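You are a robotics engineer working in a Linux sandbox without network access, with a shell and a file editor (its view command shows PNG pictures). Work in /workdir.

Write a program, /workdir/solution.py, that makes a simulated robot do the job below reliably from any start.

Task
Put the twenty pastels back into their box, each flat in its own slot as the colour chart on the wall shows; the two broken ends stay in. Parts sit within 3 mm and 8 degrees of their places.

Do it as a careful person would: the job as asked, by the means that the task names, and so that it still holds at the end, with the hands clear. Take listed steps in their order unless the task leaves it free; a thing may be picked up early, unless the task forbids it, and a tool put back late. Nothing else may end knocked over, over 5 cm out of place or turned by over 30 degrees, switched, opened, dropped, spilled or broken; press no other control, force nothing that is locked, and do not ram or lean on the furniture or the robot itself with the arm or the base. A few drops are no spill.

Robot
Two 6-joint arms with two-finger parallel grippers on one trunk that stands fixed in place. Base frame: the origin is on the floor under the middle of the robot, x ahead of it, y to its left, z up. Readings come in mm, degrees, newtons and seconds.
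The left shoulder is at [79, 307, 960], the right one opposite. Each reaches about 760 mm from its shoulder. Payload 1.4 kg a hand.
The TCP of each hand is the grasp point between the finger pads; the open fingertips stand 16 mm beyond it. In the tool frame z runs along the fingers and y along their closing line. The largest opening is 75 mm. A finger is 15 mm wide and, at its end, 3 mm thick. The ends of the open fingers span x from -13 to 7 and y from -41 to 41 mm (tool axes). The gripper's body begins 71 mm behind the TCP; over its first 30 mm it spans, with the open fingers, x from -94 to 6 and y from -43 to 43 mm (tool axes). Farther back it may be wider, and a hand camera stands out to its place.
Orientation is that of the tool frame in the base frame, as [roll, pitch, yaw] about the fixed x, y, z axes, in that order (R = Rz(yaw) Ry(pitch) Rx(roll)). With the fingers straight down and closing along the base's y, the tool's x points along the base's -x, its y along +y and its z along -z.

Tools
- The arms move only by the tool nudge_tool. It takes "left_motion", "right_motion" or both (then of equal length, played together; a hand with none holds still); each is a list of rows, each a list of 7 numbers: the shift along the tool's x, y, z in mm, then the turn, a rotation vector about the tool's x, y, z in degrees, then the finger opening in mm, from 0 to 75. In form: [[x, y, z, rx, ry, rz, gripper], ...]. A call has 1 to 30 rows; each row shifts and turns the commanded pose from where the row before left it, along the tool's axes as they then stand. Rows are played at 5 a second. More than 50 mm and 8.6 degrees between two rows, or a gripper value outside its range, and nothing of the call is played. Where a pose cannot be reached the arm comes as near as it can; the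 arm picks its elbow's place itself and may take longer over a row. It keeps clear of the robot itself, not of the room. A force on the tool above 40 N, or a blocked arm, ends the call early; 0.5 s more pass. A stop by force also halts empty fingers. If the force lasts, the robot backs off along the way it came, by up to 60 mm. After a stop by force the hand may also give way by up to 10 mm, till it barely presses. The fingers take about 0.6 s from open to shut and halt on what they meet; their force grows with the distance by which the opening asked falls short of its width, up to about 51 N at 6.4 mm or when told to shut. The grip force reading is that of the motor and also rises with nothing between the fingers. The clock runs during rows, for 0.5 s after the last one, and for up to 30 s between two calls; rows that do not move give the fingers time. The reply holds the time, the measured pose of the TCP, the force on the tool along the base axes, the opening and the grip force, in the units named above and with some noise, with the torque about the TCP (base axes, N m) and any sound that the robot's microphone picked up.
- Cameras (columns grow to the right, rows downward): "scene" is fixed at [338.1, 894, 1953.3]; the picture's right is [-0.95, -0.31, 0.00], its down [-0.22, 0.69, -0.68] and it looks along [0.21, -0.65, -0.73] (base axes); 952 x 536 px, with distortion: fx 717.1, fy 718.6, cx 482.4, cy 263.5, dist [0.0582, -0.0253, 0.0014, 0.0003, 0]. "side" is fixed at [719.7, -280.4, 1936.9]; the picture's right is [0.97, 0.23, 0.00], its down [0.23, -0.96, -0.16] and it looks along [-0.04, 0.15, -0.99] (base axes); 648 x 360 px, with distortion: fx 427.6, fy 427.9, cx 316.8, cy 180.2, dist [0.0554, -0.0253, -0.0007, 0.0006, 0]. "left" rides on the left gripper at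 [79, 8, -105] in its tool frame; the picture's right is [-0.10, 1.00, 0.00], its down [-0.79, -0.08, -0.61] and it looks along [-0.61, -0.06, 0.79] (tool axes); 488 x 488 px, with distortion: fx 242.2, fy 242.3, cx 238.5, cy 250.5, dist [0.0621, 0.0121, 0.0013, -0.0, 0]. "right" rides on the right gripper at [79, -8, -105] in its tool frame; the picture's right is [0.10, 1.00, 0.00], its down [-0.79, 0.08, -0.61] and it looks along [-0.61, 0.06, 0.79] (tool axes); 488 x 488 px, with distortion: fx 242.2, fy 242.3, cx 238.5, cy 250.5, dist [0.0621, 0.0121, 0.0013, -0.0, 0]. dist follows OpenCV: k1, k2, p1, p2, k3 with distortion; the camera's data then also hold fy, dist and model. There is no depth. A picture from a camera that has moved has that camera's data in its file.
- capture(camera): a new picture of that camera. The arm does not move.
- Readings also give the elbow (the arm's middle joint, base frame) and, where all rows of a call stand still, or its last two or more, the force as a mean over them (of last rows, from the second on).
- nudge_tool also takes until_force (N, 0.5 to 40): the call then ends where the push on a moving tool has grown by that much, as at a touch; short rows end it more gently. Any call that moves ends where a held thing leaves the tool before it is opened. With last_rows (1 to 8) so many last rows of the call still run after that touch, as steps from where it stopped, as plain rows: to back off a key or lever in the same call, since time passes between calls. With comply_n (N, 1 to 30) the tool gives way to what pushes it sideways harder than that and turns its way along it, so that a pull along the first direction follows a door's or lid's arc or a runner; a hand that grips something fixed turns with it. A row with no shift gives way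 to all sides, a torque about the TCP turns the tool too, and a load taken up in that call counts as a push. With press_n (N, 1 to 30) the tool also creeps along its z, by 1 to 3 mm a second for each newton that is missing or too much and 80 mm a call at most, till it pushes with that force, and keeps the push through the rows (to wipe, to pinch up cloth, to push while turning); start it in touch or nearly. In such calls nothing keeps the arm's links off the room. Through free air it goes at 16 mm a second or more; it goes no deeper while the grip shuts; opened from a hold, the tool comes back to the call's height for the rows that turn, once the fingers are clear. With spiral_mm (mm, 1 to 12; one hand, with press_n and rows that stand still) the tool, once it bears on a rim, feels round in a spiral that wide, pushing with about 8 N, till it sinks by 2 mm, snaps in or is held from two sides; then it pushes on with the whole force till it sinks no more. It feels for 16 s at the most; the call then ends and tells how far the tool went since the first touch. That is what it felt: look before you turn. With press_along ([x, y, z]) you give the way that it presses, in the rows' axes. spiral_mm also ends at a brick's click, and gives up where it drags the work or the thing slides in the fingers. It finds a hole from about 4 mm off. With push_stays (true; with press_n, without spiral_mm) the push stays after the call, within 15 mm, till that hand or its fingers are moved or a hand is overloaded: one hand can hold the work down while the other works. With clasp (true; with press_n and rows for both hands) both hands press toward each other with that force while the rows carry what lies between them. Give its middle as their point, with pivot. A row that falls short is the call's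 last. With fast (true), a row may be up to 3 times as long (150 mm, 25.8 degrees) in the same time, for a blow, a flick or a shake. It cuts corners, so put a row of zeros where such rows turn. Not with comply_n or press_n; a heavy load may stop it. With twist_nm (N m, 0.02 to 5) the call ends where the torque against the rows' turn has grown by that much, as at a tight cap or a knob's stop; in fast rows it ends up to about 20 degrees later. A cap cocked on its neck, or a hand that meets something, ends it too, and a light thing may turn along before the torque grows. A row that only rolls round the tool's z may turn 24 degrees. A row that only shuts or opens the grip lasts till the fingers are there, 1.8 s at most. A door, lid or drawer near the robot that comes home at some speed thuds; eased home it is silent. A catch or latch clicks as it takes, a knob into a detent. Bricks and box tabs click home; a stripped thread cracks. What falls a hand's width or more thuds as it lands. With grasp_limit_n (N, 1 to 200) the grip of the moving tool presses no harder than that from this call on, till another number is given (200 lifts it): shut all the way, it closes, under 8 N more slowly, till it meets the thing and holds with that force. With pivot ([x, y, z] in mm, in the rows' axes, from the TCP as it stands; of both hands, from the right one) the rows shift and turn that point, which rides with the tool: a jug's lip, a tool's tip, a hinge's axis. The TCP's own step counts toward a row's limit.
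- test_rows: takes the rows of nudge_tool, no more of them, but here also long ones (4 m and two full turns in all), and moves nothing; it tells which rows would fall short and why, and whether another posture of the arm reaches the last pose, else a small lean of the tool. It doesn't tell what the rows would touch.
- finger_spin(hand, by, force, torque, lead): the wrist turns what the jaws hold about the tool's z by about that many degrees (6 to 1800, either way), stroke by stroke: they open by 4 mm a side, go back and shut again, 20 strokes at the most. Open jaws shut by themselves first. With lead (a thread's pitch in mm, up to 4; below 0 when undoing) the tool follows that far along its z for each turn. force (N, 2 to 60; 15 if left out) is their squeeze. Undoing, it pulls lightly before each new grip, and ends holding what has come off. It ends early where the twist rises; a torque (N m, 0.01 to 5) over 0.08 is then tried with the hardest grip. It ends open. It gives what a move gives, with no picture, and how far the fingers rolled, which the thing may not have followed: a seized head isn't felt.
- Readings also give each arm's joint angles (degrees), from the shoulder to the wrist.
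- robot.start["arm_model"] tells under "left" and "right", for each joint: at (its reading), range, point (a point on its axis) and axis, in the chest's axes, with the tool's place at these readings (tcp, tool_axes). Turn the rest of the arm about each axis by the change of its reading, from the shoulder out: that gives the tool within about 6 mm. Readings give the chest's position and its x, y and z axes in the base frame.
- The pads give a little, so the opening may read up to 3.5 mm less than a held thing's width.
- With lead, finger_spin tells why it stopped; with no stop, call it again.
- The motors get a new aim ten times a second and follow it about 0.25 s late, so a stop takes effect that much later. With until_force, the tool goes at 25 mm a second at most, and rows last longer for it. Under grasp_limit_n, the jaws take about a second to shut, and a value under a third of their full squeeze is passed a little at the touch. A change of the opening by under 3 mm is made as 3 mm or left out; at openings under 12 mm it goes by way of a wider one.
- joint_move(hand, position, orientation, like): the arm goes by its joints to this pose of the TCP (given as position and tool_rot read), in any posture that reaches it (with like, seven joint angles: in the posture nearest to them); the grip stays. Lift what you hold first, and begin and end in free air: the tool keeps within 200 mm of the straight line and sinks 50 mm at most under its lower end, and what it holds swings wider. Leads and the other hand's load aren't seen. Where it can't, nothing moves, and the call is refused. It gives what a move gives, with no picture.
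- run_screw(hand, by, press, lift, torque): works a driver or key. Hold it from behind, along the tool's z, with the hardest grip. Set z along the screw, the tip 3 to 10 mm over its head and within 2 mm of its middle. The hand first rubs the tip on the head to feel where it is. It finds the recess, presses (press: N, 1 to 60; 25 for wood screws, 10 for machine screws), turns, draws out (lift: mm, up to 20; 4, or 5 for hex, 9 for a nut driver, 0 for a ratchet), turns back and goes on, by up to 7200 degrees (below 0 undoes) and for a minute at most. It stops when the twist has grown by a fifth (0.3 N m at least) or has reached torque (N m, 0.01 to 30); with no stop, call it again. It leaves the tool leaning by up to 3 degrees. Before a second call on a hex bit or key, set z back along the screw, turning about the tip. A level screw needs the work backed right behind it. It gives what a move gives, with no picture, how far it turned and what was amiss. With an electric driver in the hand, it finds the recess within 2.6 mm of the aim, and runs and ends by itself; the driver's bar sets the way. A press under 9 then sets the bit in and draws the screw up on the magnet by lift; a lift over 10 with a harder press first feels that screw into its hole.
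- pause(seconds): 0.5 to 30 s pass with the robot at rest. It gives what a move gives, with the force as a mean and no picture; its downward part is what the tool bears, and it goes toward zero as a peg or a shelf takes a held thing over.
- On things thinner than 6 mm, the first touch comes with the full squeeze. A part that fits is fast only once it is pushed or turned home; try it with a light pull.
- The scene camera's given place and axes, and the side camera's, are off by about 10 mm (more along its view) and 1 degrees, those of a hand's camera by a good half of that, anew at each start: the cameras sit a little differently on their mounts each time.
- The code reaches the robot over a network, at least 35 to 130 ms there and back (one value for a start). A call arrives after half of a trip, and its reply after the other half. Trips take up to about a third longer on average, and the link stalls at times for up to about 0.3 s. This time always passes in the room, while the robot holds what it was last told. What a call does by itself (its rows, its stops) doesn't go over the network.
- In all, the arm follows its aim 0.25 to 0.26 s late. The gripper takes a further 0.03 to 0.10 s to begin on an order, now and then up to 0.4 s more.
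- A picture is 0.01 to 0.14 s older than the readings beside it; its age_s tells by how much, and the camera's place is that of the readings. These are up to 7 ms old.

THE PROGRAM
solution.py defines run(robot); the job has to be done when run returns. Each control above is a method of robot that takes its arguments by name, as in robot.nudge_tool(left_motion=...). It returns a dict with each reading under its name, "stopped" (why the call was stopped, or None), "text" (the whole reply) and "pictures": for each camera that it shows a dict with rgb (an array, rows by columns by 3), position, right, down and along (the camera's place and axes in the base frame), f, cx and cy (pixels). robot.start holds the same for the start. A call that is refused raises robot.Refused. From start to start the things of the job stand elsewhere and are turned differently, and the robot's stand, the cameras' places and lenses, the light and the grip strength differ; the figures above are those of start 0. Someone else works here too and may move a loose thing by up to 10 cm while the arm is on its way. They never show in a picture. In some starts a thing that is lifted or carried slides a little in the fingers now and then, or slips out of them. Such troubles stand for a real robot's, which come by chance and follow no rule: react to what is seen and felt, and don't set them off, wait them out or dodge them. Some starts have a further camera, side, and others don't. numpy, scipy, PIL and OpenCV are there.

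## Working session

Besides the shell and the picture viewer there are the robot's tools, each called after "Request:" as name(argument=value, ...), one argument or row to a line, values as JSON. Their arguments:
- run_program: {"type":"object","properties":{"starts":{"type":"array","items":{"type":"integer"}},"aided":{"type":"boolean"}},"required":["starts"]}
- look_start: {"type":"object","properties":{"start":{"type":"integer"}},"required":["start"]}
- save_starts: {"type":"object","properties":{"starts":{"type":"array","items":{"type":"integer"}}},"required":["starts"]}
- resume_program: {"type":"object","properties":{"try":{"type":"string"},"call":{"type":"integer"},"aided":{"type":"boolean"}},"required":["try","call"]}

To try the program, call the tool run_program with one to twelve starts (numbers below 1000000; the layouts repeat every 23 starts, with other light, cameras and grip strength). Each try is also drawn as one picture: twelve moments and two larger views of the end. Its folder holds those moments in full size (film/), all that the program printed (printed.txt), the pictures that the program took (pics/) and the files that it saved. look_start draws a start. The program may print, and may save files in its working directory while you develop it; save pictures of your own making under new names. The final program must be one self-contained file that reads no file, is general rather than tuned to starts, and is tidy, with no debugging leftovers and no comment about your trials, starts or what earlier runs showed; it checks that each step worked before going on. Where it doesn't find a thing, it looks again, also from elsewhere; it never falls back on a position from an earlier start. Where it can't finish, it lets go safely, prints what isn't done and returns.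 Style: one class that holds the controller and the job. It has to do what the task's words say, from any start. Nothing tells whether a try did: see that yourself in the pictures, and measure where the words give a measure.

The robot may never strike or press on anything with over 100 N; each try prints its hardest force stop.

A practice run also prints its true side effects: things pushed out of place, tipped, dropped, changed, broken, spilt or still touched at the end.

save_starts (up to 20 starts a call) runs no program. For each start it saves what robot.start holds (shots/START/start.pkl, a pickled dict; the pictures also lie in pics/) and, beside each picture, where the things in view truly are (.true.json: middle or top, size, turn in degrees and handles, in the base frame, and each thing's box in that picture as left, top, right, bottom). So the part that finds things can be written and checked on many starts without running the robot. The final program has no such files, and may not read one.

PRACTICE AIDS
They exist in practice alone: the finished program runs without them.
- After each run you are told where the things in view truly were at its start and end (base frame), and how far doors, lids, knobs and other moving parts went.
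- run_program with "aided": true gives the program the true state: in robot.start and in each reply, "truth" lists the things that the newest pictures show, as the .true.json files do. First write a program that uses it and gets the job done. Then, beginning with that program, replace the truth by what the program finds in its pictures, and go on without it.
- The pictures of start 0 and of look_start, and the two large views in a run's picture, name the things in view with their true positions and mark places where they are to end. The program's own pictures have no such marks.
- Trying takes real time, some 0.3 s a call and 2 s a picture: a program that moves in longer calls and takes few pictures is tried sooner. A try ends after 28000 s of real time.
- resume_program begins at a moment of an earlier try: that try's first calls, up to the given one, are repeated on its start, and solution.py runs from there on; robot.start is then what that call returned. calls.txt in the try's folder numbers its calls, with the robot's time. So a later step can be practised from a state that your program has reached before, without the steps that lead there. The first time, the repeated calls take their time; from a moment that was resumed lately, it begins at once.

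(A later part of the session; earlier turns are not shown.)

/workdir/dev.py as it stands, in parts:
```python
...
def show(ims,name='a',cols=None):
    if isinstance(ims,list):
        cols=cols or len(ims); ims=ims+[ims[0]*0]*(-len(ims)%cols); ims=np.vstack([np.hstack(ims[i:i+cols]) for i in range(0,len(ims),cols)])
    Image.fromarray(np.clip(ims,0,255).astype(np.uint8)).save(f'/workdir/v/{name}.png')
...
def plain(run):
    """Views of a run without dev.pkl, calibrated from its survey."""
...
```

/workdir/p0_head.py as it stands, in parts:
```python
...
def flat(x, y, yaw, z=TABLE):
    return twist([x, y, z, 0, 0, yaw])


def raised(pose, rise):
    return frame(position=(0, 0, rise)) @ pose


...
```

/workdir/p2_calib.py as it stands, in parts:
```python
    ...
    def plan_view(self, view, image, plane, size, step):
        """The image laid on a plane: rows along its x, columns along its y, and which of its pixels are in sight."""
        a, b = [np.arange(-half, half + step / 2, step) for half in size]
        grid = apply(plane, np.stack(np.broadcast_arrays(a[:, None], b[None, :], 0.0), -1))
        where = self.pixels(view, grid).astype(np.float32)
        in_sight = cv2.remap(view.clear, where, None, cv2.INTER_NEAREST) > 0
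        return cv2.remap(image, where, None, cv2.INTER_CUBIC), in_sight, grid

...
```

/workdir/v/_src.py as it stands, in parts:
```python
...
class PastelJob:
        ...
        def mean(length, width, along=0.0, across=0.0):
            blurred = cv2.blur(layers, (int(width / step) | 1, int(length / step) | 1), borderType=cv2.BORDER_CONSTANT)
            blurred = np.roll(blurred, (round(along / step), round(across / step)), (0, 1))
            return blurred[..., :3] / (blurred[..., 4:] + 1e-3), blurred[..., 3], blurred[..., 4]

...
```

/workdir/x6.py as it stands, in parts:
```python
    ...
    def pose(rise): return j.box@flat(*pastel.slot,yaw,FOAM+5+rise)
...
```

```bash
cd /workdir; cat p4_box.py; cat dev.py; cat t151.py
```

```text
    # ------------------------------------------------------------------ seeing the box and the table

    def table_map(self, views, height):
        """Tones of all views laid on one level plane, as a weighted mean, with each cell's place."""
        total, weights = 0, 1e-6
        for view in views:
            tones, clear, grid = self.plan_view(view, self.tones(view), flat(560, 0, 0, height), (400, 660), 4)
            way = view.pose[:3, 3] - grid
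            weight = clear * (way[..., 2] / np.linalg.norm(way, axis=2)) ** 6
            total, weights = total + np.clip(tones, -2, 2) * weight[..., None], weights + weight
        return total / weights[..., None], weights > 1e-3, grid

    def spot_box(self, views):
        """The rough pose of the box: the darkest oblong of its size that hasn't the wood's hue."""
        tones, seen, grid = self.table_map(views, TABLE + FOAM)
        like_box = (tones[..., 2] < -0.7) & (tones[..., 1] < -0.3) & (tones[..., 1] > -1.4)
        dark = np.float32(seen * np.where(like_box, 1, -1))
        wood = np.float32(seen & (np.abs(tones[..., :2]) < (0.2, 0.3)).all(2))
        cells = np.stack(np.meshgrid(*[np.arange(-160, 161, 4)] * 2, indexing='ij'), -1)
        best = (-np.inf,)
        for yaw in range(-40, 41, 2):
            out = (np.abs(cells @ flat(0, 0, yaw)[:2, :2]) - BOX).max(2)
            score = (cv2.filter2D(dark, -1, np.float32(out < 0), borderType=cv2.BORDER_CONSTANT)
                     + cv2.filter2D(wood, -1, np.float32((out > 0) & (out < 24)), borderType=cv2.BORDER_CONSTANT))
            best = max(best, (score.max(), yaw, score.argmax()))
        return flat(*grid.reshape(-1, 3)[best[2], :2], best[1])

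    def box_edges(self, eye):
        """Points of the box's and the slots' edges that show from this place, each with its way to the light."""
        def oblong(middle, half, height, counts):
            return [(*(middle + half * (normal + part * np.eye(2)[1 - axis])), height, *normal, 0)
                    for axis in (0, 1) for normal in (np.eye(2)[axis], -np.eye(2)[axis])
                    for part in np.linspace(-1, 1, 2 * counts[axis] + 1)[1::2]]

        outline = oblong(0, BOX, RIM, (14, 22))
        empty = [edge for pastel in self.pastels if not pastel.home
                 for edge in oblong(pastel.slot, np.array([SLOT_WIDTH, pastel.slot_length]) / 2, FOAM, (4, 1))]
        filled = [edge for pastel in self.pastels if pastel.home and pastel.colour[2] > -0.4
                  for edge in oblong(pastel.slot, np.array([SIDE, pastel.size]) / 2, FOAM, (3, 1))]
        points, normals = np.split(np.array(outline + empty + filled), 2, axis=1)
        outer, bright = np.arange(len(points)) < len(outline), np.arange(len(points)) >= len(outline + empty)
        facing = ((points - eye) * normals).sum(1)
        points[outer & (facing < 0), 2] = 0
        normals[bright] *= -1
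        over_rim = points + (eye - points) * (RIM - FOAM) / (eye[2] - FOAM)
        shows = outer | ((bright | (facing > 0.15 * eye[2])) & (np.abs(over_rim[:, :2]) < BOX - 4).all(1))
        return points[shows], normals[shows], outer[shows]

    def edge_profiles(self, view, box, offsets):
        """For each edge point in sight, how steeply the picture brightens at these offsets from it."""
        eye = apply(inverse(box), view.pose[:3, 3])
        points, normals, outer = self.box_edges(eye)
        along = np.cross((0, 0, 1), normals)
        where = self.pixels(view, apply(box, points[:, None, None] + offsets[:, None, None] * normals[:, None, None]
                                        + np.linspace(-3, 3, 5)[:, None] * along[:, None, None]))[..., ::-1].T
        clear = map_coordinates(view.clear, where, order=0).min(0).T > 0
        light = (view.rgb / np.float32(255)) ** GAMMA
        red, green, blue = (map_coordinates(light[..., k], where, order=1).mean(0).T for k in range(3))
        levels = red + (green + blue) * ~outer[:, None]
        slope = gaussian_filter1d(levels, 2.0, order=1)
        reddening = maximum_filter1d(gaussian_filter1d((red - blue) / (red + blue + 0.003), 2.0, order=1), 7)
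        contrast = np.where(outer[:, None], 2 * reddening, slope / (gaussian_filter1d(levels, 4.0) + 0.003)) * clear
        way = points - eye
        weight = np.minimum(1, 170 * eye[2] / (way ** 2).sum(1)) * clear[:, len(offsets) // 2]
        push = np.c_[normals[:, :2], -(way * normals).sum(1) / way[:, 2]]
        lever = np.c_[push, np.radians(np.cross(points, push))]
        keep = weight > 0.25
        return [part[keep] for part in (slope, contrast, weight, lever, outer)]

    def all_profiles(self, views, box, offsets):
        return map(np.concatenate, zip(*[self.edge_profiles(view, box, offsets) for view in views]))

    def refine_box(self, views, box):
        """Fit the box's pose to the edges close by; with it comes the share of them that agree."""
        moved = np.zeros(6)
        for half in (3.5, 2.5, 1.5, 1.5):
            offsets = np.arange(-half - 2, half + 2.1, EDGE_STEP)
            slope, contrast, weight, lever, outer = self.all_profiles(views, box, offsets)
            peak = 8 + slope[:, 8:-8].argmax(1)
            strong = contrast[np.arange(len(peak)), peak] > np.where(outer, 0.06, 0.03)
            good = (peak > 8) & (peak < len(offsets) - 9) & strong
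            if good.sum() < 15 or outer.sum() < 8:
                return 0.0, box
            change = fit(lambda x: ((lever @ x - offsets[peak])[good] * weight[good], (moved + x) / BOX_SPREAD),
                         np.zeros(6), 0.1 + 0.15 * half, 4)
            box, moved = box @ twist(change), moved + change
        agree = np.where(outer, contrast[:, 8:-8].max(1) > 0.1 * weight,
                         good & (np.abs(lever @ change - offsets[peak]) < 1))
        ends = outer & (np.abs(lever[:, 0]) > 0.5)
        shares = [(weight @ (agree & group) + 0.6) / (weight @ group + 1) for group in (~outer, outer & ~ends, ends)]
        return np.mean(shares) * (min(shares) > 0.4), box

    def slide_box(self, views, box):
        """The pose within two centimetres of this one at which the box's edges show most strongly."""
        offsets = np.arange(-31, 31.1, EDGE_STEP)
        _, contrast, weight, lever, outer = self.all_profiles(views, box, offsets)
        gain = maximum_filter1d(np.clip(contrast, 0, np.where(outer, 0.3, 0.1)[:, None]), 5) * weight[:, None]
        shifts, best = np.array(list(product(range(-21, 22), repeat=2))), (-1,)
        for yaw in np.linspace(-7, 7, 22):
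            index = np.round((shifts @ lever[:, :2].T + yaw * lever[:, 5] - offsets[0]) / EDGE_STEP).astype(int)
            total = gain[np.arange(len(gain)), index.clip(0, len(offsets) - 1)].sum(1)
            best = max(best, (total.max(), *shifts[total.argmax()], yaw))
        return box @ flat(*best[1:], 0)

    def fit_box(self, views, box):
        """The box's pose from its edges, looked for around the given one; None where they don't fit."""
        fits = [self.refine_box(views, flattened(box))]
        if fits[0][0] < 0.85:
            fits.append(self.refine_box(views, self.slide_box(views, flattened(box))))
        share, box = max(fits, key=lambda found: found[0])
        self.share = share
        return box if share > 0.7 else None

    def find_edge(self, view, pose, points, way, first, last):
        """How far from these points of a thing, along that way, the picture's colour changes most steeply."""
        offsets = np.arange(first - 1, last + 1.05, 0.1)
        where = self.pixels(view, apply(pose, np.array(points) + offsets[:, None, None] * way))[..., ::-1].T
        light = (view.rgb / np.float32(255)) ** GAMMA
        profiles = [map_coordinates(light[..., k], where, order=1).mean(0) for k in range(3)]
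        return offsets[10 + np.linalg.norm(gaussian_filter1d(profiles, 5, order=1), axis=0)[10:-10].argmax()]

    def centre_hold(self, view):
        """Bring up to date how far off the hand's middle the fingers hold a pastel, going by its two upper edges."""
        arm, held = view.arm, view.arm.held
        end = held.pastel.size / 2
        places = np.sign(held.pose[0, 0]) * np.linspace(9 - held.grasp.shift, min(end - 1.5, 19 - held.grasp.shift), 12)
        right, left = [self.find_edge(view, view.tip @ held.pose, [(x, y, SIDE / 2) for x in places],
                                      (0, 1, 0), -2.5, 2.5) for y in (-SIDE / 2, SIDE / 2)]
        if abs(left - right) < 0.55 and not held.pastel.worn:
            arm.offsets.append(held.pose[1, 3] + held.pose[1, 1] * (left + right) / 2)
        held.pose[1, 3] = np.median(arm.offsets[-9:] or [0])

    def worn_offset(self, view, pastel):
        """How far the worn pastel lies from its slot's middle, going by the dark gaps; None if it isn't flat."""
        points = [(*pastel.slot + (x, y), FOAM) for x in np.arange(-1.5, 4.6, 0.75)
                  for y in np.linspace(-0.48, 0.48, 97) * pastel.slot_length]
        where = self.pixels(view, apply(self.box, points))
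        light, options = map_coordinates(self.tones(view)[..., 2], where.T[::-1], order=1), []
        for way, offset in product((1, -1), np.arange(-5, 5.1, 0.25)):
            pose = self.box @ flat(*pastel.slot + (0, offset + 0.75 * way), 90 * way, FOAM - SIDE / 2)
            inside = np.tanh(self.outline_depth(view, pose, self.corners(pastel.size, True), where) / 1.5)
            options.append((np.corrcoef(inside, light)[0, 1], offset))
        likeness, offset = max(options)
        self.say('worn', likeness, offset)
        return offset if likeness > 0.81 else None

    def slot_state(self, view, pastel):
        """What a slanting view from the front shows of a pastel in its slot, going by where its far edge appears."""
        span = pastel.size * (0.7 if pastel.worn else 1)
        edges = np.array([self.find_edge(view, self.box, [(*pastel.slot + (0, part * span), FOAM) for part in parts],
                                         (1, 0, 0), 2.5, 11) for parts in np.linspace(-0.3, 0.3, 27).reshape(3, 9)])
        colour, foam = [self.top_colour(view, raised(self.on_slot(pastel), -SIDE) @ flat(0, -behind, 0, 0), span)
                        for behind in (0, 9.5)]
        self.dbg = edges, colour, foam
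        if colour is None or foam is None:
            return 'hidden'
        if pastel.worn and self.worn_offset(view, pastel) is not None:
            return 'flat'
        if np.sort(np.abs(edges - 5.2))[2 - pastel.worn] > 1.6:
            _, middle, outer = edges[::int(np.sign(pastel.slot[1]))]
            return 'slanting' if 4.8 < outer < 10.2 and (outer < 6.8 or abs(middle - outer) > 0.9) else 'askew'
        return 'flat' if self.unlike(pastel, colour) < 6 and colour[2] > foam[2] - 0.2 else 'empty'
import pickle,sys,time,glob,os
from PIL import Image
def source():
    parts=sorted(glob.glob('/workdir/p[0-9]*_*.py')); s=open(parts[0]).read()
    s=s.replace("\n\n\ndef turn(vector)","\n"+open('/workdir/consts.py').read()+"\n\ndef turn(vector)",1)
    return s+''.join(open(p).read() for p in parts[1:])
open('/workdir/v/_src.py','w').write(source()); exec(compile(source(),'/workdir/v/_src.py','exec'))
np.set_printoptions(suppress=True,linewidth=220,formatter={'float':lambda x:f'{x:6.2f}'})
def oldlog(path):
    L=pickle.load(open(path+'/log.pkl','rb')); j=PastelJob.__new__(PastelJob); j.robot=Record(start=L[0][2]); j.arms=[j.make_arm(h) for h in HANDS]
    import kin
    V=[]; last=L[0][2]; C=None; A={h:kin.Arm(last,h) for h in HANDS}
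    for n,k,r in L:
        if 'left_position' in r: last=r; C=k.get('C')
        for a in j.arms:
            if n=='capture' and a.hand in r['pictures']:
                q=j.refine_joints(a,j.read_joints(a,last),j.picture_pose(r['pictures'][a.hand])@inverse(a.mount)); qc=np.degrees(A[a.hand].ik(C[a.hand],np.radians(q))[0]); sl=np.tanh((q-qc)/.3)
                V.append(Record(arm=a,q=q,qc=qc,slack=sl,rgb=r['pictures'][a.hand]['rgb'],pose=j.camera_pose(a,q),truth=r.get('truth'),width=last[a.hand+'_gripper_width']))
    for a in j.arms:
        j.find_fingers(a,[v for v in V if v.arm is a and v.width>70][:12])
    for v in V: v.clear=j.clear_mask(v.arm,v.width); v.pose=j.camera_pose(v.arm,v.q,v.slack)
    return j,V
def show(ims,name='a',cols=None):
    if isinstance(ims,list):
        cols=cols or len(ims); ims=ims+[ims[0]*0]*(-len(ims)%cols); ims=np.vstack([np.hstack(ims[i:i+cols]) for i in range(0,len(ims),cols)])
    Image.fromarray(np.clip(ims,0,255).astype(np.uint8)).save(f'/workdir/v/{name}.png')
RUNS=[f'runs/007_start{s}' for s in range(101,109)]+['runs/006_start0','runs/006_start35']
def truth_of(V):
    T={}
    for v in V:
        for t in v.truth or []: T[t['name'].replace(' pastel','')]=t
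    return T
def calibrated(r):
    if not os.path.exists(r+'/cal.pkl'):
        j,V=oldlog(r); W=j.calibrate([v for v in V if v.width>70][:24]); pickle.dump((j.arms,W,j.dbg),open(r+'/cal.pkl','wb'))
    j=PastelJob.__new__(PastelJob); j.arms,W,j.dbg=pickle.load(open(r+'/cal.pkl','rb')); return j,W
def prep(j,W):
    for a in j.arms:
        a.wood=np.array([.39,.56]); U=[v for v in W if v.arm is a]
        a.wood=np.median([j.wood_tone(v)[:2] for v in U],0)
        for v in U: v.tones=None
def similarity(A,B):
    M,_=cv2.estimateAffinePartial2D(np.float32(A),np.float32(B),method=cv2.LMEDS); return M
def outline(im,j,v,pose,L,z=1,col=(255,255,255),off=(0,0)):
    c=(j.pixels(v,apply(pose,j.corners(L)))+.5-off)*z-.5; cv2.polylines(im,[np.round(cv2.convexHull(c.astype(np.float32))*16).astype(np.int32)],True,col,1,cv2.LINE_AA,4); return tuple(c.max(0).astype(int))
def mkp(j): j.pastels=[Record(name=n,colour=np.array(c),length=L,slot=np.array([x,y],float),slot_length=sl,home=False,pose=None) for n,c,L,x,y,sl in CHART]
def load(r):
    D=pickle.load(open(glob.glob(f'/workdir/runs/{r}*')[0]+'/dev.pkl','rb')); j=PastelJob.__new__(PastelJob); j.__dict__.update(D['state']); return j,{v.n:v for v in D['views']},D['log']
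def bright(im,g=.6): return (255*(im/255)**g).astype(np.uint8)
def trace(j,L):
    C={}; Q={}; out=[]
    for n,name,k,r in L:
        if name=='joint_move': C[k['hand']]=frame(Rotation.from_euler('xyz',k['orientation'],degrees=True).as_matrix(),k['position'])
        for a in j.arms:
            rows=k.get(a.hand+'_motion')
            if rows:
                A=[j.ideal_joints(a,C[a.hand])]
                for row in rows: C[a.hand]=C[a.hand]@twist(row[:6]); A.append(j.ideal_joints(a,C[a.hand]))
                out.append(Record(n=n,arm=a,aims=np.array(A),q0=Q[a.hand],q=j.ideal_joints(a,j.read_pose(a,r)),r=r))
            if a.hand+'_position' in r and name!='capture': Q[a.hand]=j.ideal_joints(a,j.read_pose(a,r))
    return out

def scatter(x,y,title='',w=330,h=260,c=None):
    im=np.full((h,w,3),255,np.uint8); x,y=np.asarray(x,float),np.asarray(y,float); (x0,x1),(y0,y1)=np.percentile(x,[1,99]),np.percentile(y,[1,99])
    for k,(a,b) in enumerate(zip(x,y)): cv2.circle(im,(int(15+(a-x0)/(x1-x0)*(w-30)),int(h-15-(b-y0)/(y1-y0)*(h-45))),2,(0,0,200) if c is None or not c[k] else (220,0,0),-1)
    cv2.putText(im,f'{title} x[{x0:.1f},{x1:.1f}] y[{y0:.1f},{y1:.1f}]',(3,14),0,.42,(0,0,0),1); im[-1]=im[:,-1]=0; return im
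def plain(run):
    """Views of a run without dev.pkl, calibrated from its survey."""
    import json
    r=glob.glob(f'/workdir/runs/{run}')[0]; s=r.split('start')[1]
    st=pickle.load(open(f'/workdir/shots/{s}/start.pkl','rb')); j=PastelJob(Record(start=st,Refused=KeyError))
    fs=sorted((int(f.split('/')[-1].split('_')[0]),f) for h in HANDS for f in glob.glob(r+f'/pics/*_{h}.png'))[2:]
    def view(n,f,width=75):
        a=j.arms['right' in f.split('/')[-1]]; P=j.picture_pose(json.load(open(f[:-3]+'json')))@inverse(a.mount); q=j.refine_joints(a,j.ideal_joints(a,P),P)
        return Record(n=n,arm=a,q=q,slack=np.zeros(6),rgb=np.array(Image.open(f).convert('RGB')),tones=None,tip=j.tip_pose(a,q),pose=j.camera_pose(a,q),clear=j.clear_mask(a,width))
    if os.path.exists(r+'/cal.pkl'): j.arms,V=pickle.load(open(r+'/cal.pkl','rb'))
    else:
        V=[view(*x) for x in fs[:24]]
        for a in j.arms:
            own=[v for v in V if v.arm is a]; j.find_fingers(a,own)
            for v in own: v.pose,v.clear=j.camera_pose(a,v.q,v.slack),j.clear_mask(a,75)
            a.wood=np.median([j.wood_tone(v)[:2] for v in own],0)
        V=j.calibrate(V); pickle.dump((j.arms,V),open(r+'/cal.pkl','wb'))
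    j.busy=j.arms[0]; F={n-1:f for n,f in fs}
    return j,V,sorted(F),lambda n,width=75:view(n,F[n],width)
PastelJob.say=lambda s,*a:None
from dev import *
import time
def bar_map(self, view, pastel, plane, size, step):
    tones, clear, grid = self.plan_view(view, self.tones(view) / TONE_STEP, plane, size, step)
    layers = np.dstack([tones, clear]) * clear[..., None]
    def mean(length, width):
        b = cv2.blur(layers, (int(width / step) | 1, int(length / step) | 1), borderType=cv2.BORDER_CONSTANT)
        return np.dstack([b[..., :3] / (b[..., 3:] + 1e-3), b[...,3]])
    def at(im,along,across): return np.roll(im,(round(along/step),round(across/step)),(0,1))
    L=pastel.size; third=(L-4)/3
    inner,side,end=mean(third,SIDE-3),mean(third,2),mean(2,SIDE-3)
    tops=[at(inner,k*third,0) for k in(-1,0,1)]
    pairs=[(tops[k+1],at(side,k*third,s*(SIDE/2+1.3))) for k in(-1,0,1) for s in(-1,1)]+[(tops[k+1],at(end,k*(L/2+1.3),0)) for k in(-1,1)]
    C=np.array([np.linalg.norm((a-b)[...,:3],axis=2)*(np.minimum(a,b)[...,3]>.5) for a,b in pairs])
    U=np.maximum(np.linalg.norm((tops[0]-tops[1])[...,:3],axis=2),np.linalg.norm((tops[2]-tops[1])[...,:3],axis=2))
    return C,U,tops[1][...,:3]*TONE_STEP,grid
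def unl(p,top):
    pal=np.linspace(0,.6,7)[:,None,None,None]
    off=(top-p.colour+pal*np.r_[p.colour[:2]+WOOD,-.5])/((.03,.04,.25)+(.08,.08,0)*np.abs(p.colour))
    return np.sqrt(((off**2).sum(-1)+(pal[...,0]/.3)**2).min(0))
j,V,N,get=plain('051_start147')
T={'dark orange':flat(551,238.5,118,765),'light orange':flat(594,-93,118,765)}
variants={'min':lambda C,U:C.min(0),'harm':lambda C,U:8/(1/(C+1e-3)).sum(0),'harmU':lambda C,U:8/(1/(C+1e-3)).sum(0)/np.sqrt(1+(U/2)**2),'minU':lambda C,U:C.min(0)/np.sqrt(1+(U/2)**2)}
for name in T:
    p=next(p for p in j.pastels if p.name==name); t=time.time(); R={k:([],[]) for k in variants}
    for v in V:
        best={k:[0,(0,)] for k in variants}
        for yaw in range(0,180,9):
            C,U,top,g=bar_map(j,v,p,flat(*v.pose[:2,3],yaw,770),(230,230),1.5); way=v.pose[:3,3]-g; ok=(way[...,2]/np.linalg.norm(way,axis=2)>.65)&(unl(p,top)<3.5)
            near=np.hypot(*(g[...,:2]-T[name][:2,3]).transpose(2,0,1))<14
            for k,f in variants.items():
                s=f(C,U)*ok; best[k][0]=max(best[k][0],(s*near).max()); s=s*~near; best[k][1]=max(best[k][1],(round(float(s.max()),1),*g.reshape(-1,3)[s.argmax(),:2].round().astype(int).tolist()))
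        for k in variants: R[k][0].append(round(float(best[k][0]),1)); R[k][1].append(best[k][1])
    for k in variants: print(name,k,'true',sorted(R[k][0])[::-1][:6],'false',sorted(R[k][1])[::-1][:6])
    print(round(time.time()-t))
```

```bash
cd /workdir; cat p7_act.py
```

```text
    # ------------------------------------------------------------------ handling the pastels

    def approach(self, pastel, grasp):
        """Bring the open fingers over the pastel, and its pose up to date from there."""
        arm = grasp.arm
        self.use(arm)
        for _ in range(3):
            expected, pastel.last = pastel.pose, pastel.pose[:3, 3]
            self.travel(arm, raised(self.grasp_pose(expected, grasp), 30), self.grasp_opening(pastel, grasp)[0])
            view = self.look(arm)
            if height_of(expected) > SIDE:
                before = self.box
                self.track_box(view)
                pastel.pose = self.box @ inverse(before) @ expected
            seen = self.find_near(view, pastel)
            if height_of(expected) < SIDE and self.box_distance(self.box, expected[:3, 3]) < pastel.size / 2 + 15:
                beside = self.find_near(self.without_box(view), pastel)
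                seen = seen if beside is None else beside
            if seen is not None or height_of(expected) < SIDE:
                pastel.pose = seen
            if pastel.pose is None:
                pastel.misses.append(expected)
                break
            if self.grasp_ease(pastel.pose, grasp) < -2.2:
                raise RuntimeError(f'the {pastel.name} pastel lies out of reach for this grasp')
            if apart(pastel.pose, expected) < 12 and pastel.pose[:2, 0] @ expected[:2, 0] > 0.97:
                return
        raise RuntimeError(f'the {pastel.name} pastel is not where it was')

    def pick(self, pastel, grasp):
        arm = grasp.arm
        pastel.fumbles += 1
        self.approach(pastel, grasp)
        if pastel.taper * grasp.shift * np.cos(np.radians(grasp.yaw)) > 0:
            # The worn one is better held by its square end, which doesn't roll on the slot's edge.
            other = make_grasp(arm, grasp.yaw, grasp.lean, grasp.roll, -grasp.shift)
            if self.entry_merit(self.box, pastel, other) > 28 and self.grasp_ease(pastel.pose, other) > 0:
                grasp = other
        order = self.prime(arm)
        origin, pastel.pose = pastel.pose, None
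        goal, opening, on_table = self.grasp_pose(origin, grasp), arm.opening, height_of(origin) < SIDE
        if not on_table:
            tips = apply(inverse(self.box) @ goal, [(0, side * (opening / 2 + 4), 0) for side in (-1, 1)])[:, :2]
            goal[:3, 3] -= self.box[:3, :2] @ (tips - tips.clip(2 - BOX, BOX - 2)).sum(0).clip(-4, 4)
            pastel.entered = apart(origin, self.on_slot(pastel)) < 20
        for attempt in range(6):
            self.settle(arm, raised(goal, 0 if on_table else -2), on_table)
            miss = arm.tip[:3, 3] - goal[:3, 3]
            self.say('settle', miss, arm.lag)
            if ((abs(miss[2]) < 1.1 + 0.2 * attempt if on_table else miss[2] < 0.3 + 0.8 * attempt)
                    and np.hypot(*miss[:2]) < 3.5 + 0.5 * attempt):
                break
            self.rise(arm, height_of(goal) + 24)
        else:
            raise RuntimeError(f'the fingers do not get down beside the {pastel.name} pastel')
        widths = pastel.size + np.arange(1, -3, -1) if grasp.yaw % 180 else [SIDE] if on_table else [DIAGONAL, SIDE]
        level = inverse(self.grasp_pose(origin, make_grasp(arm, grasp.yaw, grasp.lean))) @ origin
        arm.held = Record(pastel=pastel, grasp=grasp, origin=origin, pose=level)
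        if not self.grip(arm, [order + round(width - SIDE) for width in widths]):
            arm.held = None
            self.fingers(arm, opening)
            self.rise(arm, CARRY)
            pastel.misses.append(origin)
            raise RuntimeError(f'the fingers have missed the {pastel.name} pastel')
        arm.held.pose = frame(level[:3, :3], apply(inverse(arm.tip), origin[:3, 3]) * (1, 0, 1))
        self.rise(arm, height_of(goal) + 36)
        self.check_hold(arm)
        pastel.entered, pastel.fumbles = False, 0

    def prime(self, arm):
        """The order that makes the fingers press lightly on a pastel.

        They move in whole millimetres from where they stand, and a hard grip crushes it. Each long stroke shifts that
        grid, so they are shut and opened till it suits."""
        opening = arm.opening
        for attempt in range(40):
            if 0.62 - 0.05 * (attempt // 12) < arm.width % 1 < 0.86:
                self.say('primed', attempt, arm.width)
                return 7.43 + arm.width % 1
            self.play(arm, [arm.aim] * 3, [0, 49 + 5 * attempt % 17, opening - (attempt + 1) % 3])
        return 8.35

    def grip(self, arm, orders):
        """Shut the fingers to these openings in turn, till they hold something."""
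        for order in orders:
            if order + 3.5 > arm.width:
                self.fingers(arm, order + 5)
            self.fingers(arm, order)
            self.say('grip', order, arm.width, arm.grip)
            if self.holds(arm):
                return True
        return False

    @staticmethod
    def holds(arm):
        return arm.grip > 4

    def check_hold(self, arm):
        if not self.holds(arm):
            arm.lost = arm.tip[:3, 3]
            raise RuntimeError(f'the {arm.held.pastel.name} pastel is not properly in the fingers')

    def lay(self, arm, pose):
        pastel, tip = arm.held.pastel, pose @ inverse(arm.held.pose)
        self.travel(arm, raised(tip, 25))
        self.settle(arm, raised(tip, -1), False)
        laid = arm.tip @ arm.held.pose
        self.say('lay', height_of(laid) - 5)
        self.fingers(arm, min(arm.width + 16, 75))
        arm.held, pastel.pose = None, flat(*laid[:2, 3], yaw_of(laid), TABLE + SIDE / 2)
        self.rise(arm, 40)

    def ferry(self, pastel, plan):
        """Move a pastel to a spot that is out of the box's way, and from where it can be put in."""
        if plan is None:
            raise RuntimeError(f'there is no way to fetch the {pastel.name} pastel')
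        grasp, spot = plan
        self.say('FERRY', pastel.name, grasp.arm.hand, grasp.yaw, grasp.lean, grasp.roll, pastel.pose[:3, 3], spot[:2, 3])
        self.pick(pastel, grasp)
        grasp.arm.held.origin = spot
        self.lay(grasp.arm, spot)

    def hover(self, arm, place, heading=(0, 0, -1)):
        """Bring the hand to this pose over the box, and the box's pose up to date from there; gives the picture."""
        for _ in range(3):
            self.settle(arm, self.box @ place, True, heading)
            view = self.look(arm)
            self.track_box(view)
            if apart(arm.tip, self.box @ place) < 8:
                break
        return view

    def dip(self, arm, entry, shift, heading):
        """Lower the held pastel's outer end onto its slot; gives how far off that end is seen to be."""
        hold = arm.held.pose @ flat(0, 0, arm.held.grasp.yaw, 0)
        self.settle(arm, self.box @ frame(position=shift) @ entry.pose @ inverse(hold), False, heading)
        self.check_hold(arm)
        self.rep(arm, entry, 'read')
        view = self.look(arm)
        self.track_box(view)
        self.centre_hold(view)
        self.rep(arm, entry, 'dip')
        hold = arm.held.pose @ flat(0, 0, arm.held.grasp.yaw, 0)
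        return apply(inverse(self.box) @ arm.tip @ hold @ inverse(entry.pose), entry.point) - entry.point

    def press(self, arm, entry, off):
        """Press the low end down into the slot; gives the height of its axis over the foam at the fingers."""
        held, across, along = arm.held, self.box[:3, 0], entry.outward * self.box[:3, 1]
        dipped, depth, way = max(-4.5 - off[2], -0.5), min(-7 - off[2], -3), BACK - entry.outward * off[1] + 8
        if entry.short:
            steps = [(0.7 * part * way, part * dipped, 0) for part in np.linspace(0.2, 1, 5)]
            steps += [((0.7 + 0.3 * part) * way, dipped + part * depth, 6 * part) for part in (0.3, 0.6, 1)]
        else:
            steps = [(0, part * depth, 0) for part in (0.3, 0.6, 1)]
        self.push(arm, [frame(turn(entry.outward * np.radians(level) * across) @ arm.tip[:3, :3],
                              arm.tip[:3, 3] + slide * along + (0, 0, rise)) for slide, rise, level in steps], 3)
        self.rep(arm, entry, 'press')
        hold = held.pose @ flat(0, 0, held.grasp.yaw, 0)
        return apply(inverse(self.box) @ arm.tip @ hold, (held.grasp.shift, 0, 0))[2] - FOAM

    def enter(self, arm):
        """Get the outer end of the held pastel into its slot, and let go of it there."""
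        held, pastel = arm.held, arm.held.pastel
        entry = self.make_entry(pastel, held.grasp)
        self.say('INSERT', pastel.name, arm.hand, held.grasp.lean, int(held.grasp.shift))
        over = raised(entry.pose @ inverse(held.pose @ flat(0, 0, held.grasp.yaw, 0)), 16)
        self.travel(arm, self.box @ raised(over, 20))
        # A short one comes in from the inner side, so that it cannot drag the broken end out of its place.
        heading = 0.3 * entry.short * entry.outward * self.box[:3, 1] - (0, 0, 1)
        self.centre_hold(self.hover(arm, over, heading))
        self.say('merit', self.entry_merit(self.box, pastel, held.grasp), arm.q[2])
        if self.entry_merit(self.box, pastel, held.grasp) < -3:
            raise RuntimeError(f'the slot of the {pastel.name} pastel is out of reach')
        shift, limits = np.array([0, 0, -4.0 - 0.5 * entry.short]), [1.2, 1.6, 2] if entry.short else [-0.8, 1.5, 2]
        for attempt in range(16):
            off = self.dip(arm, entry, shift, heading)
            aimed = (abs(off[0]) < (0.5 if len(limits) == 3 else 0.4) + 0.02 * attempt
                     and abs(off[1]) < (1.2 if pastel.worn else 3)
                     and off[2] < (-3.0 if entry.short else -1.7) + 0.1 * attempt)
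            if aimed:
                height = self.press(arm, entry, off)
                self.say('pressed', height)
                if height < limits.pop(0):
                    self.fingers(arm, 20)
                    arm.held, pastel.entered, pastel.misses = None, True, []
                    return self.rise(arm, FOAM + 30)
            shift[:2] -= (0.5 if attempt < 3 else 0.3) * off[:2].clip(-2, 2)
            self.rise(arm, over[2, 3])
            if not limits:
                break
            if aimed:
                self.centre_hold(self.hover(arm, over, heading))
        raise RuntimeError(f'the {pastel.name} pastel does not go into its slot')

    def on_slot(self, pastel):
        return self.box @ flat(*pastel.slot, 90, FOAM + SIDE / 2)

    def shove(self, arm, pastel, lean, beyond):
        """Push the pastel's raised end along until it drops, by opening the fingers behind it."""
        self.settle(arm, self.box @ raised(self.slot_pose(pastel, -BEHIND, lean), 3), False)
        place = apply(inverse(self.box), arm.tip[:3, 3])
        gap = (pastel.slot[1] - place[1]) * np.sign(pastel.slot[1]) - pastel.slot_length / 2
        self.say('   shove from', place[0] - pastel.slot[0], gap, place[2] - FOAM, arm.hand, lean, self.true(pastel))
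        reach = 2 * (gap + beyond - 3)
        self.fingers(arm, reach / 2, reach, 0)

    def pat(self, arm, pastel, lean, force):
        """Press the pastel down near its inner end; tells whether it feels level with the foam."""
        place = self.box @ self.slot_pose(pastel, 11, lean)
        self.push(arm, [raised(arm.tip, 10), raised(arm.tip, 20), raised(place, 23)])
        self.settle(arm, raised(place, -5), False)
        height = apply(inverse(self.box) @ arm.tip, FINGER[0, :4])[:, 2].min()
        if force and height > FOAM + 1.6:
            self.push(arm, [raised(arm.tip, -3), raised(arm.tip, -6)], force)
            height = apply(inverse(self.box) @ arm.tip, FINGER[0, :4])[:, 2].min()
        self.say('PAT', pastel.name, height, force, self.true(pastel, True))
        self.rise(arm, FOAM + 30)
        return height < FOAM + 1.6

    def centre(self, arm, pastel, lean, over):
        """Work the worn pastel to the middle of its slot: one fingertip drags it while the other stands on the foam."""
        for attempt in range(8):
            offset = self.worn_offset(self.hover(arm, over), pastel)
            if offset is None or abs(offset) < 2.2:
                break
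            place = self.box @ frame(position=(3.5, 0, 0)) @ self.slot_pose(pastel, 11.5, lean)
            stroke = (9 if offset > 0 else -4 - attempt)
            self.fingers(arm, 28 + stroke)
            self.push(arm, [raised(place, 23)])
            self.settle(arm, raised(place, -5), False)
            self.push(arm, [raised(arm.tip, -3), raised(arm.tip, -6)], min(3 + attempt, 6))
            self.say('COAX', offset, apply(inverse(self.box), arm.tip[:3, 3]) - (*pastel.slot, FOAM))
            self.play(arm, [arm.aim] * 2, 28 - stroke)
            self.rise(arm, FOAM + 30)
            self.push(arm, [self.box @ raised(over, 18)])

    def face(self, pastel):
        """Bring a hand with shut fingers over this pastel's slot; gives the arm, its lean and its pose for looking."""
        arm, lean = self.find_shover(pastel)
        over = raised(self.slot_pose(pastel, -BEHIND, lean), 25)
        self.use(arm)
        self.travel(arm, self.box @ raised(over, 20), 0)
        return arm, lean, over

    def seat(self, pastel):
        """Get a pastel that has entered its slot to lie flat in it; failing that, note where it is to be picked up."""
        arm, lean, over = self.face(pastel)
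        level, states, dark = False, [], pastel.colour[2] < -0.3
        for attempt in range(4):
            states.append(self.slot_state(self.hover(arm, over), pastel))
            self.say('STATE', pastel.name, states[-1], self.dbg[0], self.true(pastel))
            if states[-1] == 'flat' and (level or pastel.colour[2] > 0):
                pastel.home = True
                print(f'The {pastel.name} pastel is in its slot.')
                return self.centre(arm, pastel, lean, over) if pastel.worn else None
            if attempt == 3 or states.count('askew') > 1 or states[-1] != 'slanting' and attempt > 1 - level:
                break
            if states[-1] == 'slanting' and not level and (attempt or not pastel.worn):
                self.shove(arm, pastel, lean, 2 + attempt)
            if dark or states[-1] != 'askew':
                level = self.pat(arm, pastel, lean, 3 * attempt)
            self.push(arm, [self.box @ raised(over, 18)])
        pastel.entered, pastel.last = False, self.on_slot(pastel)[:3, 3]
        pastel.pose = None if states[-1] == 'empty' and level else self.on_slot(pastel)
        raise RuntimeError(f'the {pastel.name} pastel does not lie flat in its slot')

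    def search(self, pastel):
        """Look for a pastel around where it last was, on the box, and then all over the table."""
        views = []
        places = [self.box[:3, 3]] if pastel.last is None else [pastel.last, self.box[:3, 3]]
        for yaw, place in product((0, 70, -70), places):
            views.append(self.watch(place, yaw))
            self.identify(views)
            if pastel.pose is not None:
                return
        found = [seen for view in views for seen in self.sightings(view, [pastel], FOAM)
                 if self.unlike(pastel, seen.colour, seen.length) < 4
                 and all(apart(seen.pose, miss) > 10 for miss in pastel.misses)]
        if not found or self.box_distance(self.box, places[0]) > 0 or pastel.last is None:
            for arm in self.arms:
                self.identify(self.sweep(arm))
                if pastel.pose is not None:
                    return
        if found:
            best = min(found, key=lambda seen: self.unlike(pastel, seen.colour, seen.length) + 10 * seen.misfit)
            pastel.pose = best.pose
            return
        raise RuntimeError(f'the {pastel.name} pastel is nowhere to be seen')

    # ------------------------------------------------------------------ handling the box

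    def track_box(self, view):
        """Bring the box's pose up to date from a close picture."""
        box = self.fit_box([view], self.box)
        if box is None:
            self.box_lost = True
            raise RuntimeError('the box is not where it was')
        self.say('box', apply(inverse(self.box), box[:3, 3])[:2], height_of(box), yaw_of(box) - yaw_of(self.box), self.share, 'drift', apply(inverse(self.work), box[:3, 3])[:2], yaw_of(box) - yaw_of(self.work))
        self.box = box

    def find_box(self):
        views = []
        for yaw in (0, 60, -60):
            views.append(self.watch(self.box[:3, 3], yaw))
            box = self.fit_box(views, self.box)
            box = self.fit_box(views, self.spot_box(views)) if box is None else box
            if box is not None:
                self.box, self.box_lost = flattened(box), False
                return
        raise RuntimeError('the box is nowhere to be seen')

    def begin_stroke(self, plan, opening):
        """Bring the fingers over where the planned stroke begins, as the box shows from there; gives that stroke."""
        view = None
        for attempt in range(4):
            arm, tips = plan()
            if view and view.arm is arm and apart(arm.tip, tips[0]) < 15 + 10 * attempt:
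                self.settle(arm, raised(tips[0], 25))
                return arm, tips
            self.use(arm)
            self.travel(arm, raised(tips[0], 90), opening)
            self.settle(arm, raised(tips[0], 70))
            view = self.look(arm)
            box = self.fit_box([view], self.box)
            box = self.fit_box([view], self.spot_box([view])) if box is None else box
            self.say('confirm', self.share, None if box is None else apply(inverse(self.box), box[:3, 3]))
            self.box_doubted = box is None and not self.box_doubted
            if self.box_doubted:
                break
            self.box = self.box if box is None else flattened(box)
        raise RuntimeError('the box is not where it was')

    def stroke(self, start, goal, along, height, choice):
        """The arm, and its poses from first to last, for leading the box by both fingertips at this place of it."""
        def tip(box, lean):
            return box @ tool_pose((along, 0, height + 6 * np.sin(np.radians(lean))), 0, lean)

        options = []
        for arm in self.arms:
            leans = [next((lean for lean in choice if self.ease(arm, tip(box, lean)) > 0), None)
                     for box in (start, goal)]
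            if None not in leans:
                options.append((sum(leans) - 0.01 * arm.side * start[1, 3], arm, leans))
        if not options:
            raise RuntimeError('the box is out of reach')
        _, arm, leans = min(options, key=lambda option: option[0])
        change = inverse(start) @ goal
        return arm, [tip(start @ frame(turn(part * turn_of(change[:3, :3])), part * change[:3, 3]),
                         np.interp(part, (0, 1), leans))
                     for part in np.linspace(0, 1, int(apart(start, goal) / 11) + 2)]

    def pull_box(self):
        """Draw the box near, with a fingertip in each slot of its front row."""
        arm, tips = self.begin_stroke(lambda: self.stroke(self.box, self.work @ flat(-8, 0, 0, 0), FRONT_SLOTS + 5,
                                                          FOAM - 5, range(30, 47, 2)), 64)
        self.settle(arm, raised(tips[0], -5), False)
        self.box_moved = True
        self.push(arm, [raised(tip, -7) for tip in tips])
        self.say('pulled', arm.hand, arm.tip[:3, 3] - tips[-1][:3, 3])
        self.fingers(arm, 64)
        self.rise(arm, CARRY)
        self.box = self.work
        self.find_box()

    def push_box(self):
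        """Slide the box back to where it stood, with both fingertips on its front wall."""
        arm, tips = self.begin_stroke(lambda: self.stroke(self.box @ flat(-12, 0, 0, 0), self.home, -BOX[0] - 5, 8,
                                                          [*range(14, 47, 2), *range(12, -9, -2)]), 70)
        self.settle(arm, tips[0])
        self.push(arm, tips)
        self.say('pushed', arm.hand, arm.tip[:3, 3] - tips[-1][:3, 3])
        self.push(arm, [tips[-1] @ frame(position=(0, 0, -back)) for back in (10, 25)])
        self.rise(arm, CARRY)
        self.box = self.home
        self.find_box()
```

```bash
cd /workdir; grep -n "def " p1_arm.py p2_calib.py p5_move.py p6_plan.py; sed -n '/def plan_view/,/^$/p' p2_calib.py p1_arm.py; sed -n '/def survey/,/^$/p;/def watch/,/^$/p;/def search/,/^$/p;/def map_table/,/^$/p;/def box_distance/,/^$/p;/def hover/,/^$/p' p2_calib.py p5_move.py p6_plan.py; cat x23.py
```

```text
p1_arm.py:3:    def make_arm(self, hand):
p1_arm.py:32:    def read_pose(arm, reply):
p1_arm.py:37:    def picture_pose(picture):
p1_arm.py:41:    def read_joints(self, arm, reply):
p1_arm.py:44:    def refine_joints(self, arm, coarse, pose):
p1_arm.py:51:    def chain(arm, q):
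p1_arm.py:62:    def jacobian(end, points, axes):
p1_arm.py:66:    def gap(pose, goal):
p1_arm.py:69:    def tip_pose(self, arm, q, slack=np.zeros(6), errors=None):
p1_arm.py:78:    def camera_pose(self, arm, q, slack=np.zeros(6), errors=None):
p1_arm.py:83:    def ideal_joints(arm, tool):
p1_arm.py:97:    def nearest_joints(self, arm, tip, slack=np.zeros(6)):
p1_arm.py:105:    def stand_room(tip):
p1_arm.py:108:    def ease(self, arm, tip):
p2_calib.py:4:    def pixels(view, points):
p2_calib.py:17:    def rays(arm, pixels):
p2_calib.py:23:    def plan_view(self, view, image, plane, size, step):
p2_calib.py:33:    def wood_features(self, view):
p2_calib.py:52:    def match_features(a, b, gate):
p2_calib.py:65:    def align_views(self, views):
p2_calib.py:79:        def mismatch(shifts, extra):
p2_calib.py:103:    def calibrate(self, views):
p2_calib.py:108:        def scaled(pose, percent):
p2_calib.py:111:        def misfit(x):
p2_calib.py:124:    def find_fingers(self, arm, views):
p2_calib.py:148:    def clear_mask(self, arm, opening):
p5_move.py:4:    def note(self, arm, reply):
p5_move.py:11:    def jump(self, arm, q):
p5_move.py:18:    def play(self, arm, aims, opening=None, **options):
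p5_move.py:38:    def way(self, arm, start, goal, pace=5.0):
p5_move.py:48:    def route(self, arm, goal):
p5_move.py:58:    def travel(self, arm, tip, opening=None):
p5_move.py:64:    def settle(self, arm, tip, free=True, heading=(0, 0, -1)):
p5_move.py:77:    def push(self, arm, tips, force=0.0):
p5_move.py:88:    def rise(self, arm, height, opening=None):
p5_move.py:93:    def fingers(self, arm, *openings):
p5_move.py:100:    def around(arm, bearing, distance, height, yaw, lean, roll):
p5_move.py:106:    def look(self, arm):
p5_move.py:113:    def use(self, arm):
p5_move.py:120:    def sweep(self, arm):
p5_move.py:128:    def survey(self):
p5_move.py:145:    def watch(self, place, yaw=0):
p6_plan.py:3:    def map_table(self, views):
p6_plan.py:14:    def table_room(self, points):
p6_plan.py:18:    def box_distance(box, points):
p6_plan.py:22:    def pastel_distance(pastel, points):
p6_plan.py:26:    def loose_room(self, points, pastel, boxes):
p6_plan.py:33:    def grasp_pose(pose, grasp):
p6_plan.py:38:    def grasp_ease(self, pose, grasp):
p6_plan.py:43:    def grasp_opening(self, pastel, grasp):
p6_plan.py:56:    def make_entry(pastel, grasp):
p6_plan.py:65:    def entry_merit(self, box, pastel, grasp):
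p6_plan.py:76:    def slot_pose(pastel, along, lean):
p6_plan.py:81:    def find_shover(self, pastel):
p6_plan.py:90:    def placers(self, box, pastel):
p6_plan.py:99:    def best_merit(self, box, pastel):
p6_plan.py:102:    def plan_work(self):
p6_plan.py:117:    def lane(self):
p6_plan.py:123:    def plan_placing(self, pastel):
p6_plan.py:136:    def free_spots(self, pastel):
p6_plan.py:147:    def find_spot(self, spots, grasp, takers):
p6_plan.py:160:    def plan_ferrying(self, pastel, anywhere):
    def plan_view(self, view, image, plane, size, step):
        """The image laid on a plane: rows along its x, columns along its y, and which of its pixels are in sight."""
        a, b = [np.arange(-half, half + step / 2, step) for half in size]
        grid = apply(plane, np.stack(np.broadcast_arrays(a[:, None], b[None, :], 0.0), -1))
        where = self.pixels(view, grid).astype(np.float32)
        in_sight = cv2.remap(view.clear, where, None, cv2.INTER_NEAREST) > 0
        return cv2.remap(image, where, None, cv2.INTER_CUBIC), in_sight, grid

    def survey(self):
        """Look over the table with both hands, and calibrate the arms and their cameras from the pictures."""
        views = []
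        for arm in self.arms:
            self.jump(arm, self.nearest_joints(arm, self.around(arm, *REST)))
        for arm in self.arms:
            own = self.sweep(arm)
            self.find_fingers(arm, own)
            for view in own:
                view.pose, view.clear = self.camera_pose(arm, view.q, view.slack), self.clear_mask(arm, 75)
            arm.wood = np.median([self.wood_tone(view)[:2] for view in own], 0)
            views += own
        views = self.calibrate(views)
        for arm in self.arms:
            arm.tip = self.tip_pose(arm, arm.q, arm.slack)
        return views

    def watch(self, place, yaw=0):
        """A picture of this place of the table from the nearer arm, with the hand turned by that angle."""
        arm = min(self.arms, key=lambda arm: np.hypot(*(place[:2] - arm.point[0, :2])))
        x, y = place[:2] - arm.point[0, :2]
        bearing, distance = -arm.side * np.degrees(np.arctan2(y, x)), np.hypot(x, y)
        poses = [self.around(arm, bearing, max(distance - short, 300), 105, yaw, lean, 0)
                 for short in range(0, 600, 25) for lean in ((0, 10, 20, 30) if yaw == 0 else (0,))]
        self.use(arm)
        self.travel(arm, next((pose for pose in poses if self.ease(arm, pose) > 1), poses[-1]), 75)
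        return self.look(arm)

    def map_table(self, views):
        """Note for each place how far it is from the table's edge and from the things that are not of the job."""
        tones, seen, self.grid = self.table_map(views, TABLE)
        free = seen & (np.abs(tones[..., :2]) < (0.25, 0.38)).all(2)
        free |= self.box_distance(self.box, self.grid) < 12
        for pastel in self.pastels:
            if pastel.pose is not None:
                free |= self.pastel_distance(pastel, self.grid) < 10
        free = cv2.morphologyEx(np.uint8(free), cv2.MORPH_CLOSE, np.ones((4, 4)))
        self.room = 4 * (distance_transform_edt(free) - distance_transform_edt(1 - free))

    def box_distance(box, points):
        return (np.abs(apply(inverse(box), points)[..., :2]) - BOX).max(-1)


def experiment(j):
    j.take_stock(); j.say('missing',[p.name for p in j.pastels if p.pose is None]); j.mark()
    T={t['name']:t for v in j.views for t in v.truth or []}
    for name in ('dark orange','yellow'):
        p=next(p for p in j.pastels if p.name==name); t=T[name+' pastel']
        pose=p.pose if p.pose is not None else flat(*t['centre'][:2],t['yaw'],765)
        G=[g for g in (make_grasp(a,yaw,lean,0,sh) for a in j.arms for yaw in (0,180) for lean,sh in((0,13),(15,-13),(28,0))) if j.grasp_ease(pose,g)>1][:4]
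        for g in G:
            j.use(g.arm); j.travel(g.arm,raised(j.grasp_pose(pose,g),30),30); j.look(g.arm).of=(p.index,pose)
```

```bash
cd /workdir; cat > t152.py <<'E'
from dev import *
j,V,N,get=plain('051_start147')
T={'dark orange':flat(551,238.5,118,765),'light orange':flat(594,-93,118,765)}
ims=[]
for name,P in T.items():
    L=[]
    for v in V:
        way=v.pose[:3,3]-P[:3,3]; s=way[2]/np.linalg.norm(way)
        im,cl,g=j.plan_view(v,v.rgb,raised(P,5),(45,45),0.5)
        if cl[40:140,70:110].mean()>.9: L.append((s,im))
    L.sort(key=lambda x:-x[0]); print(name,[round(s,2) for s,_ in L])
    ims+=([i for _,i in L]+[L[0][1]*0]*6)[:6]
show(ims,'a',6)
E
python3 t152.py
```

```text
dark orange [np.float64(0.94), np.float64(0.85), np.float64(0.66)]
light orange [np.float64(0.82), np.float64(0.82), np.float64(0.76), np.float64(0.73), np.float64(0.6), np.float64(0.56), np.float64(0.54)]
```

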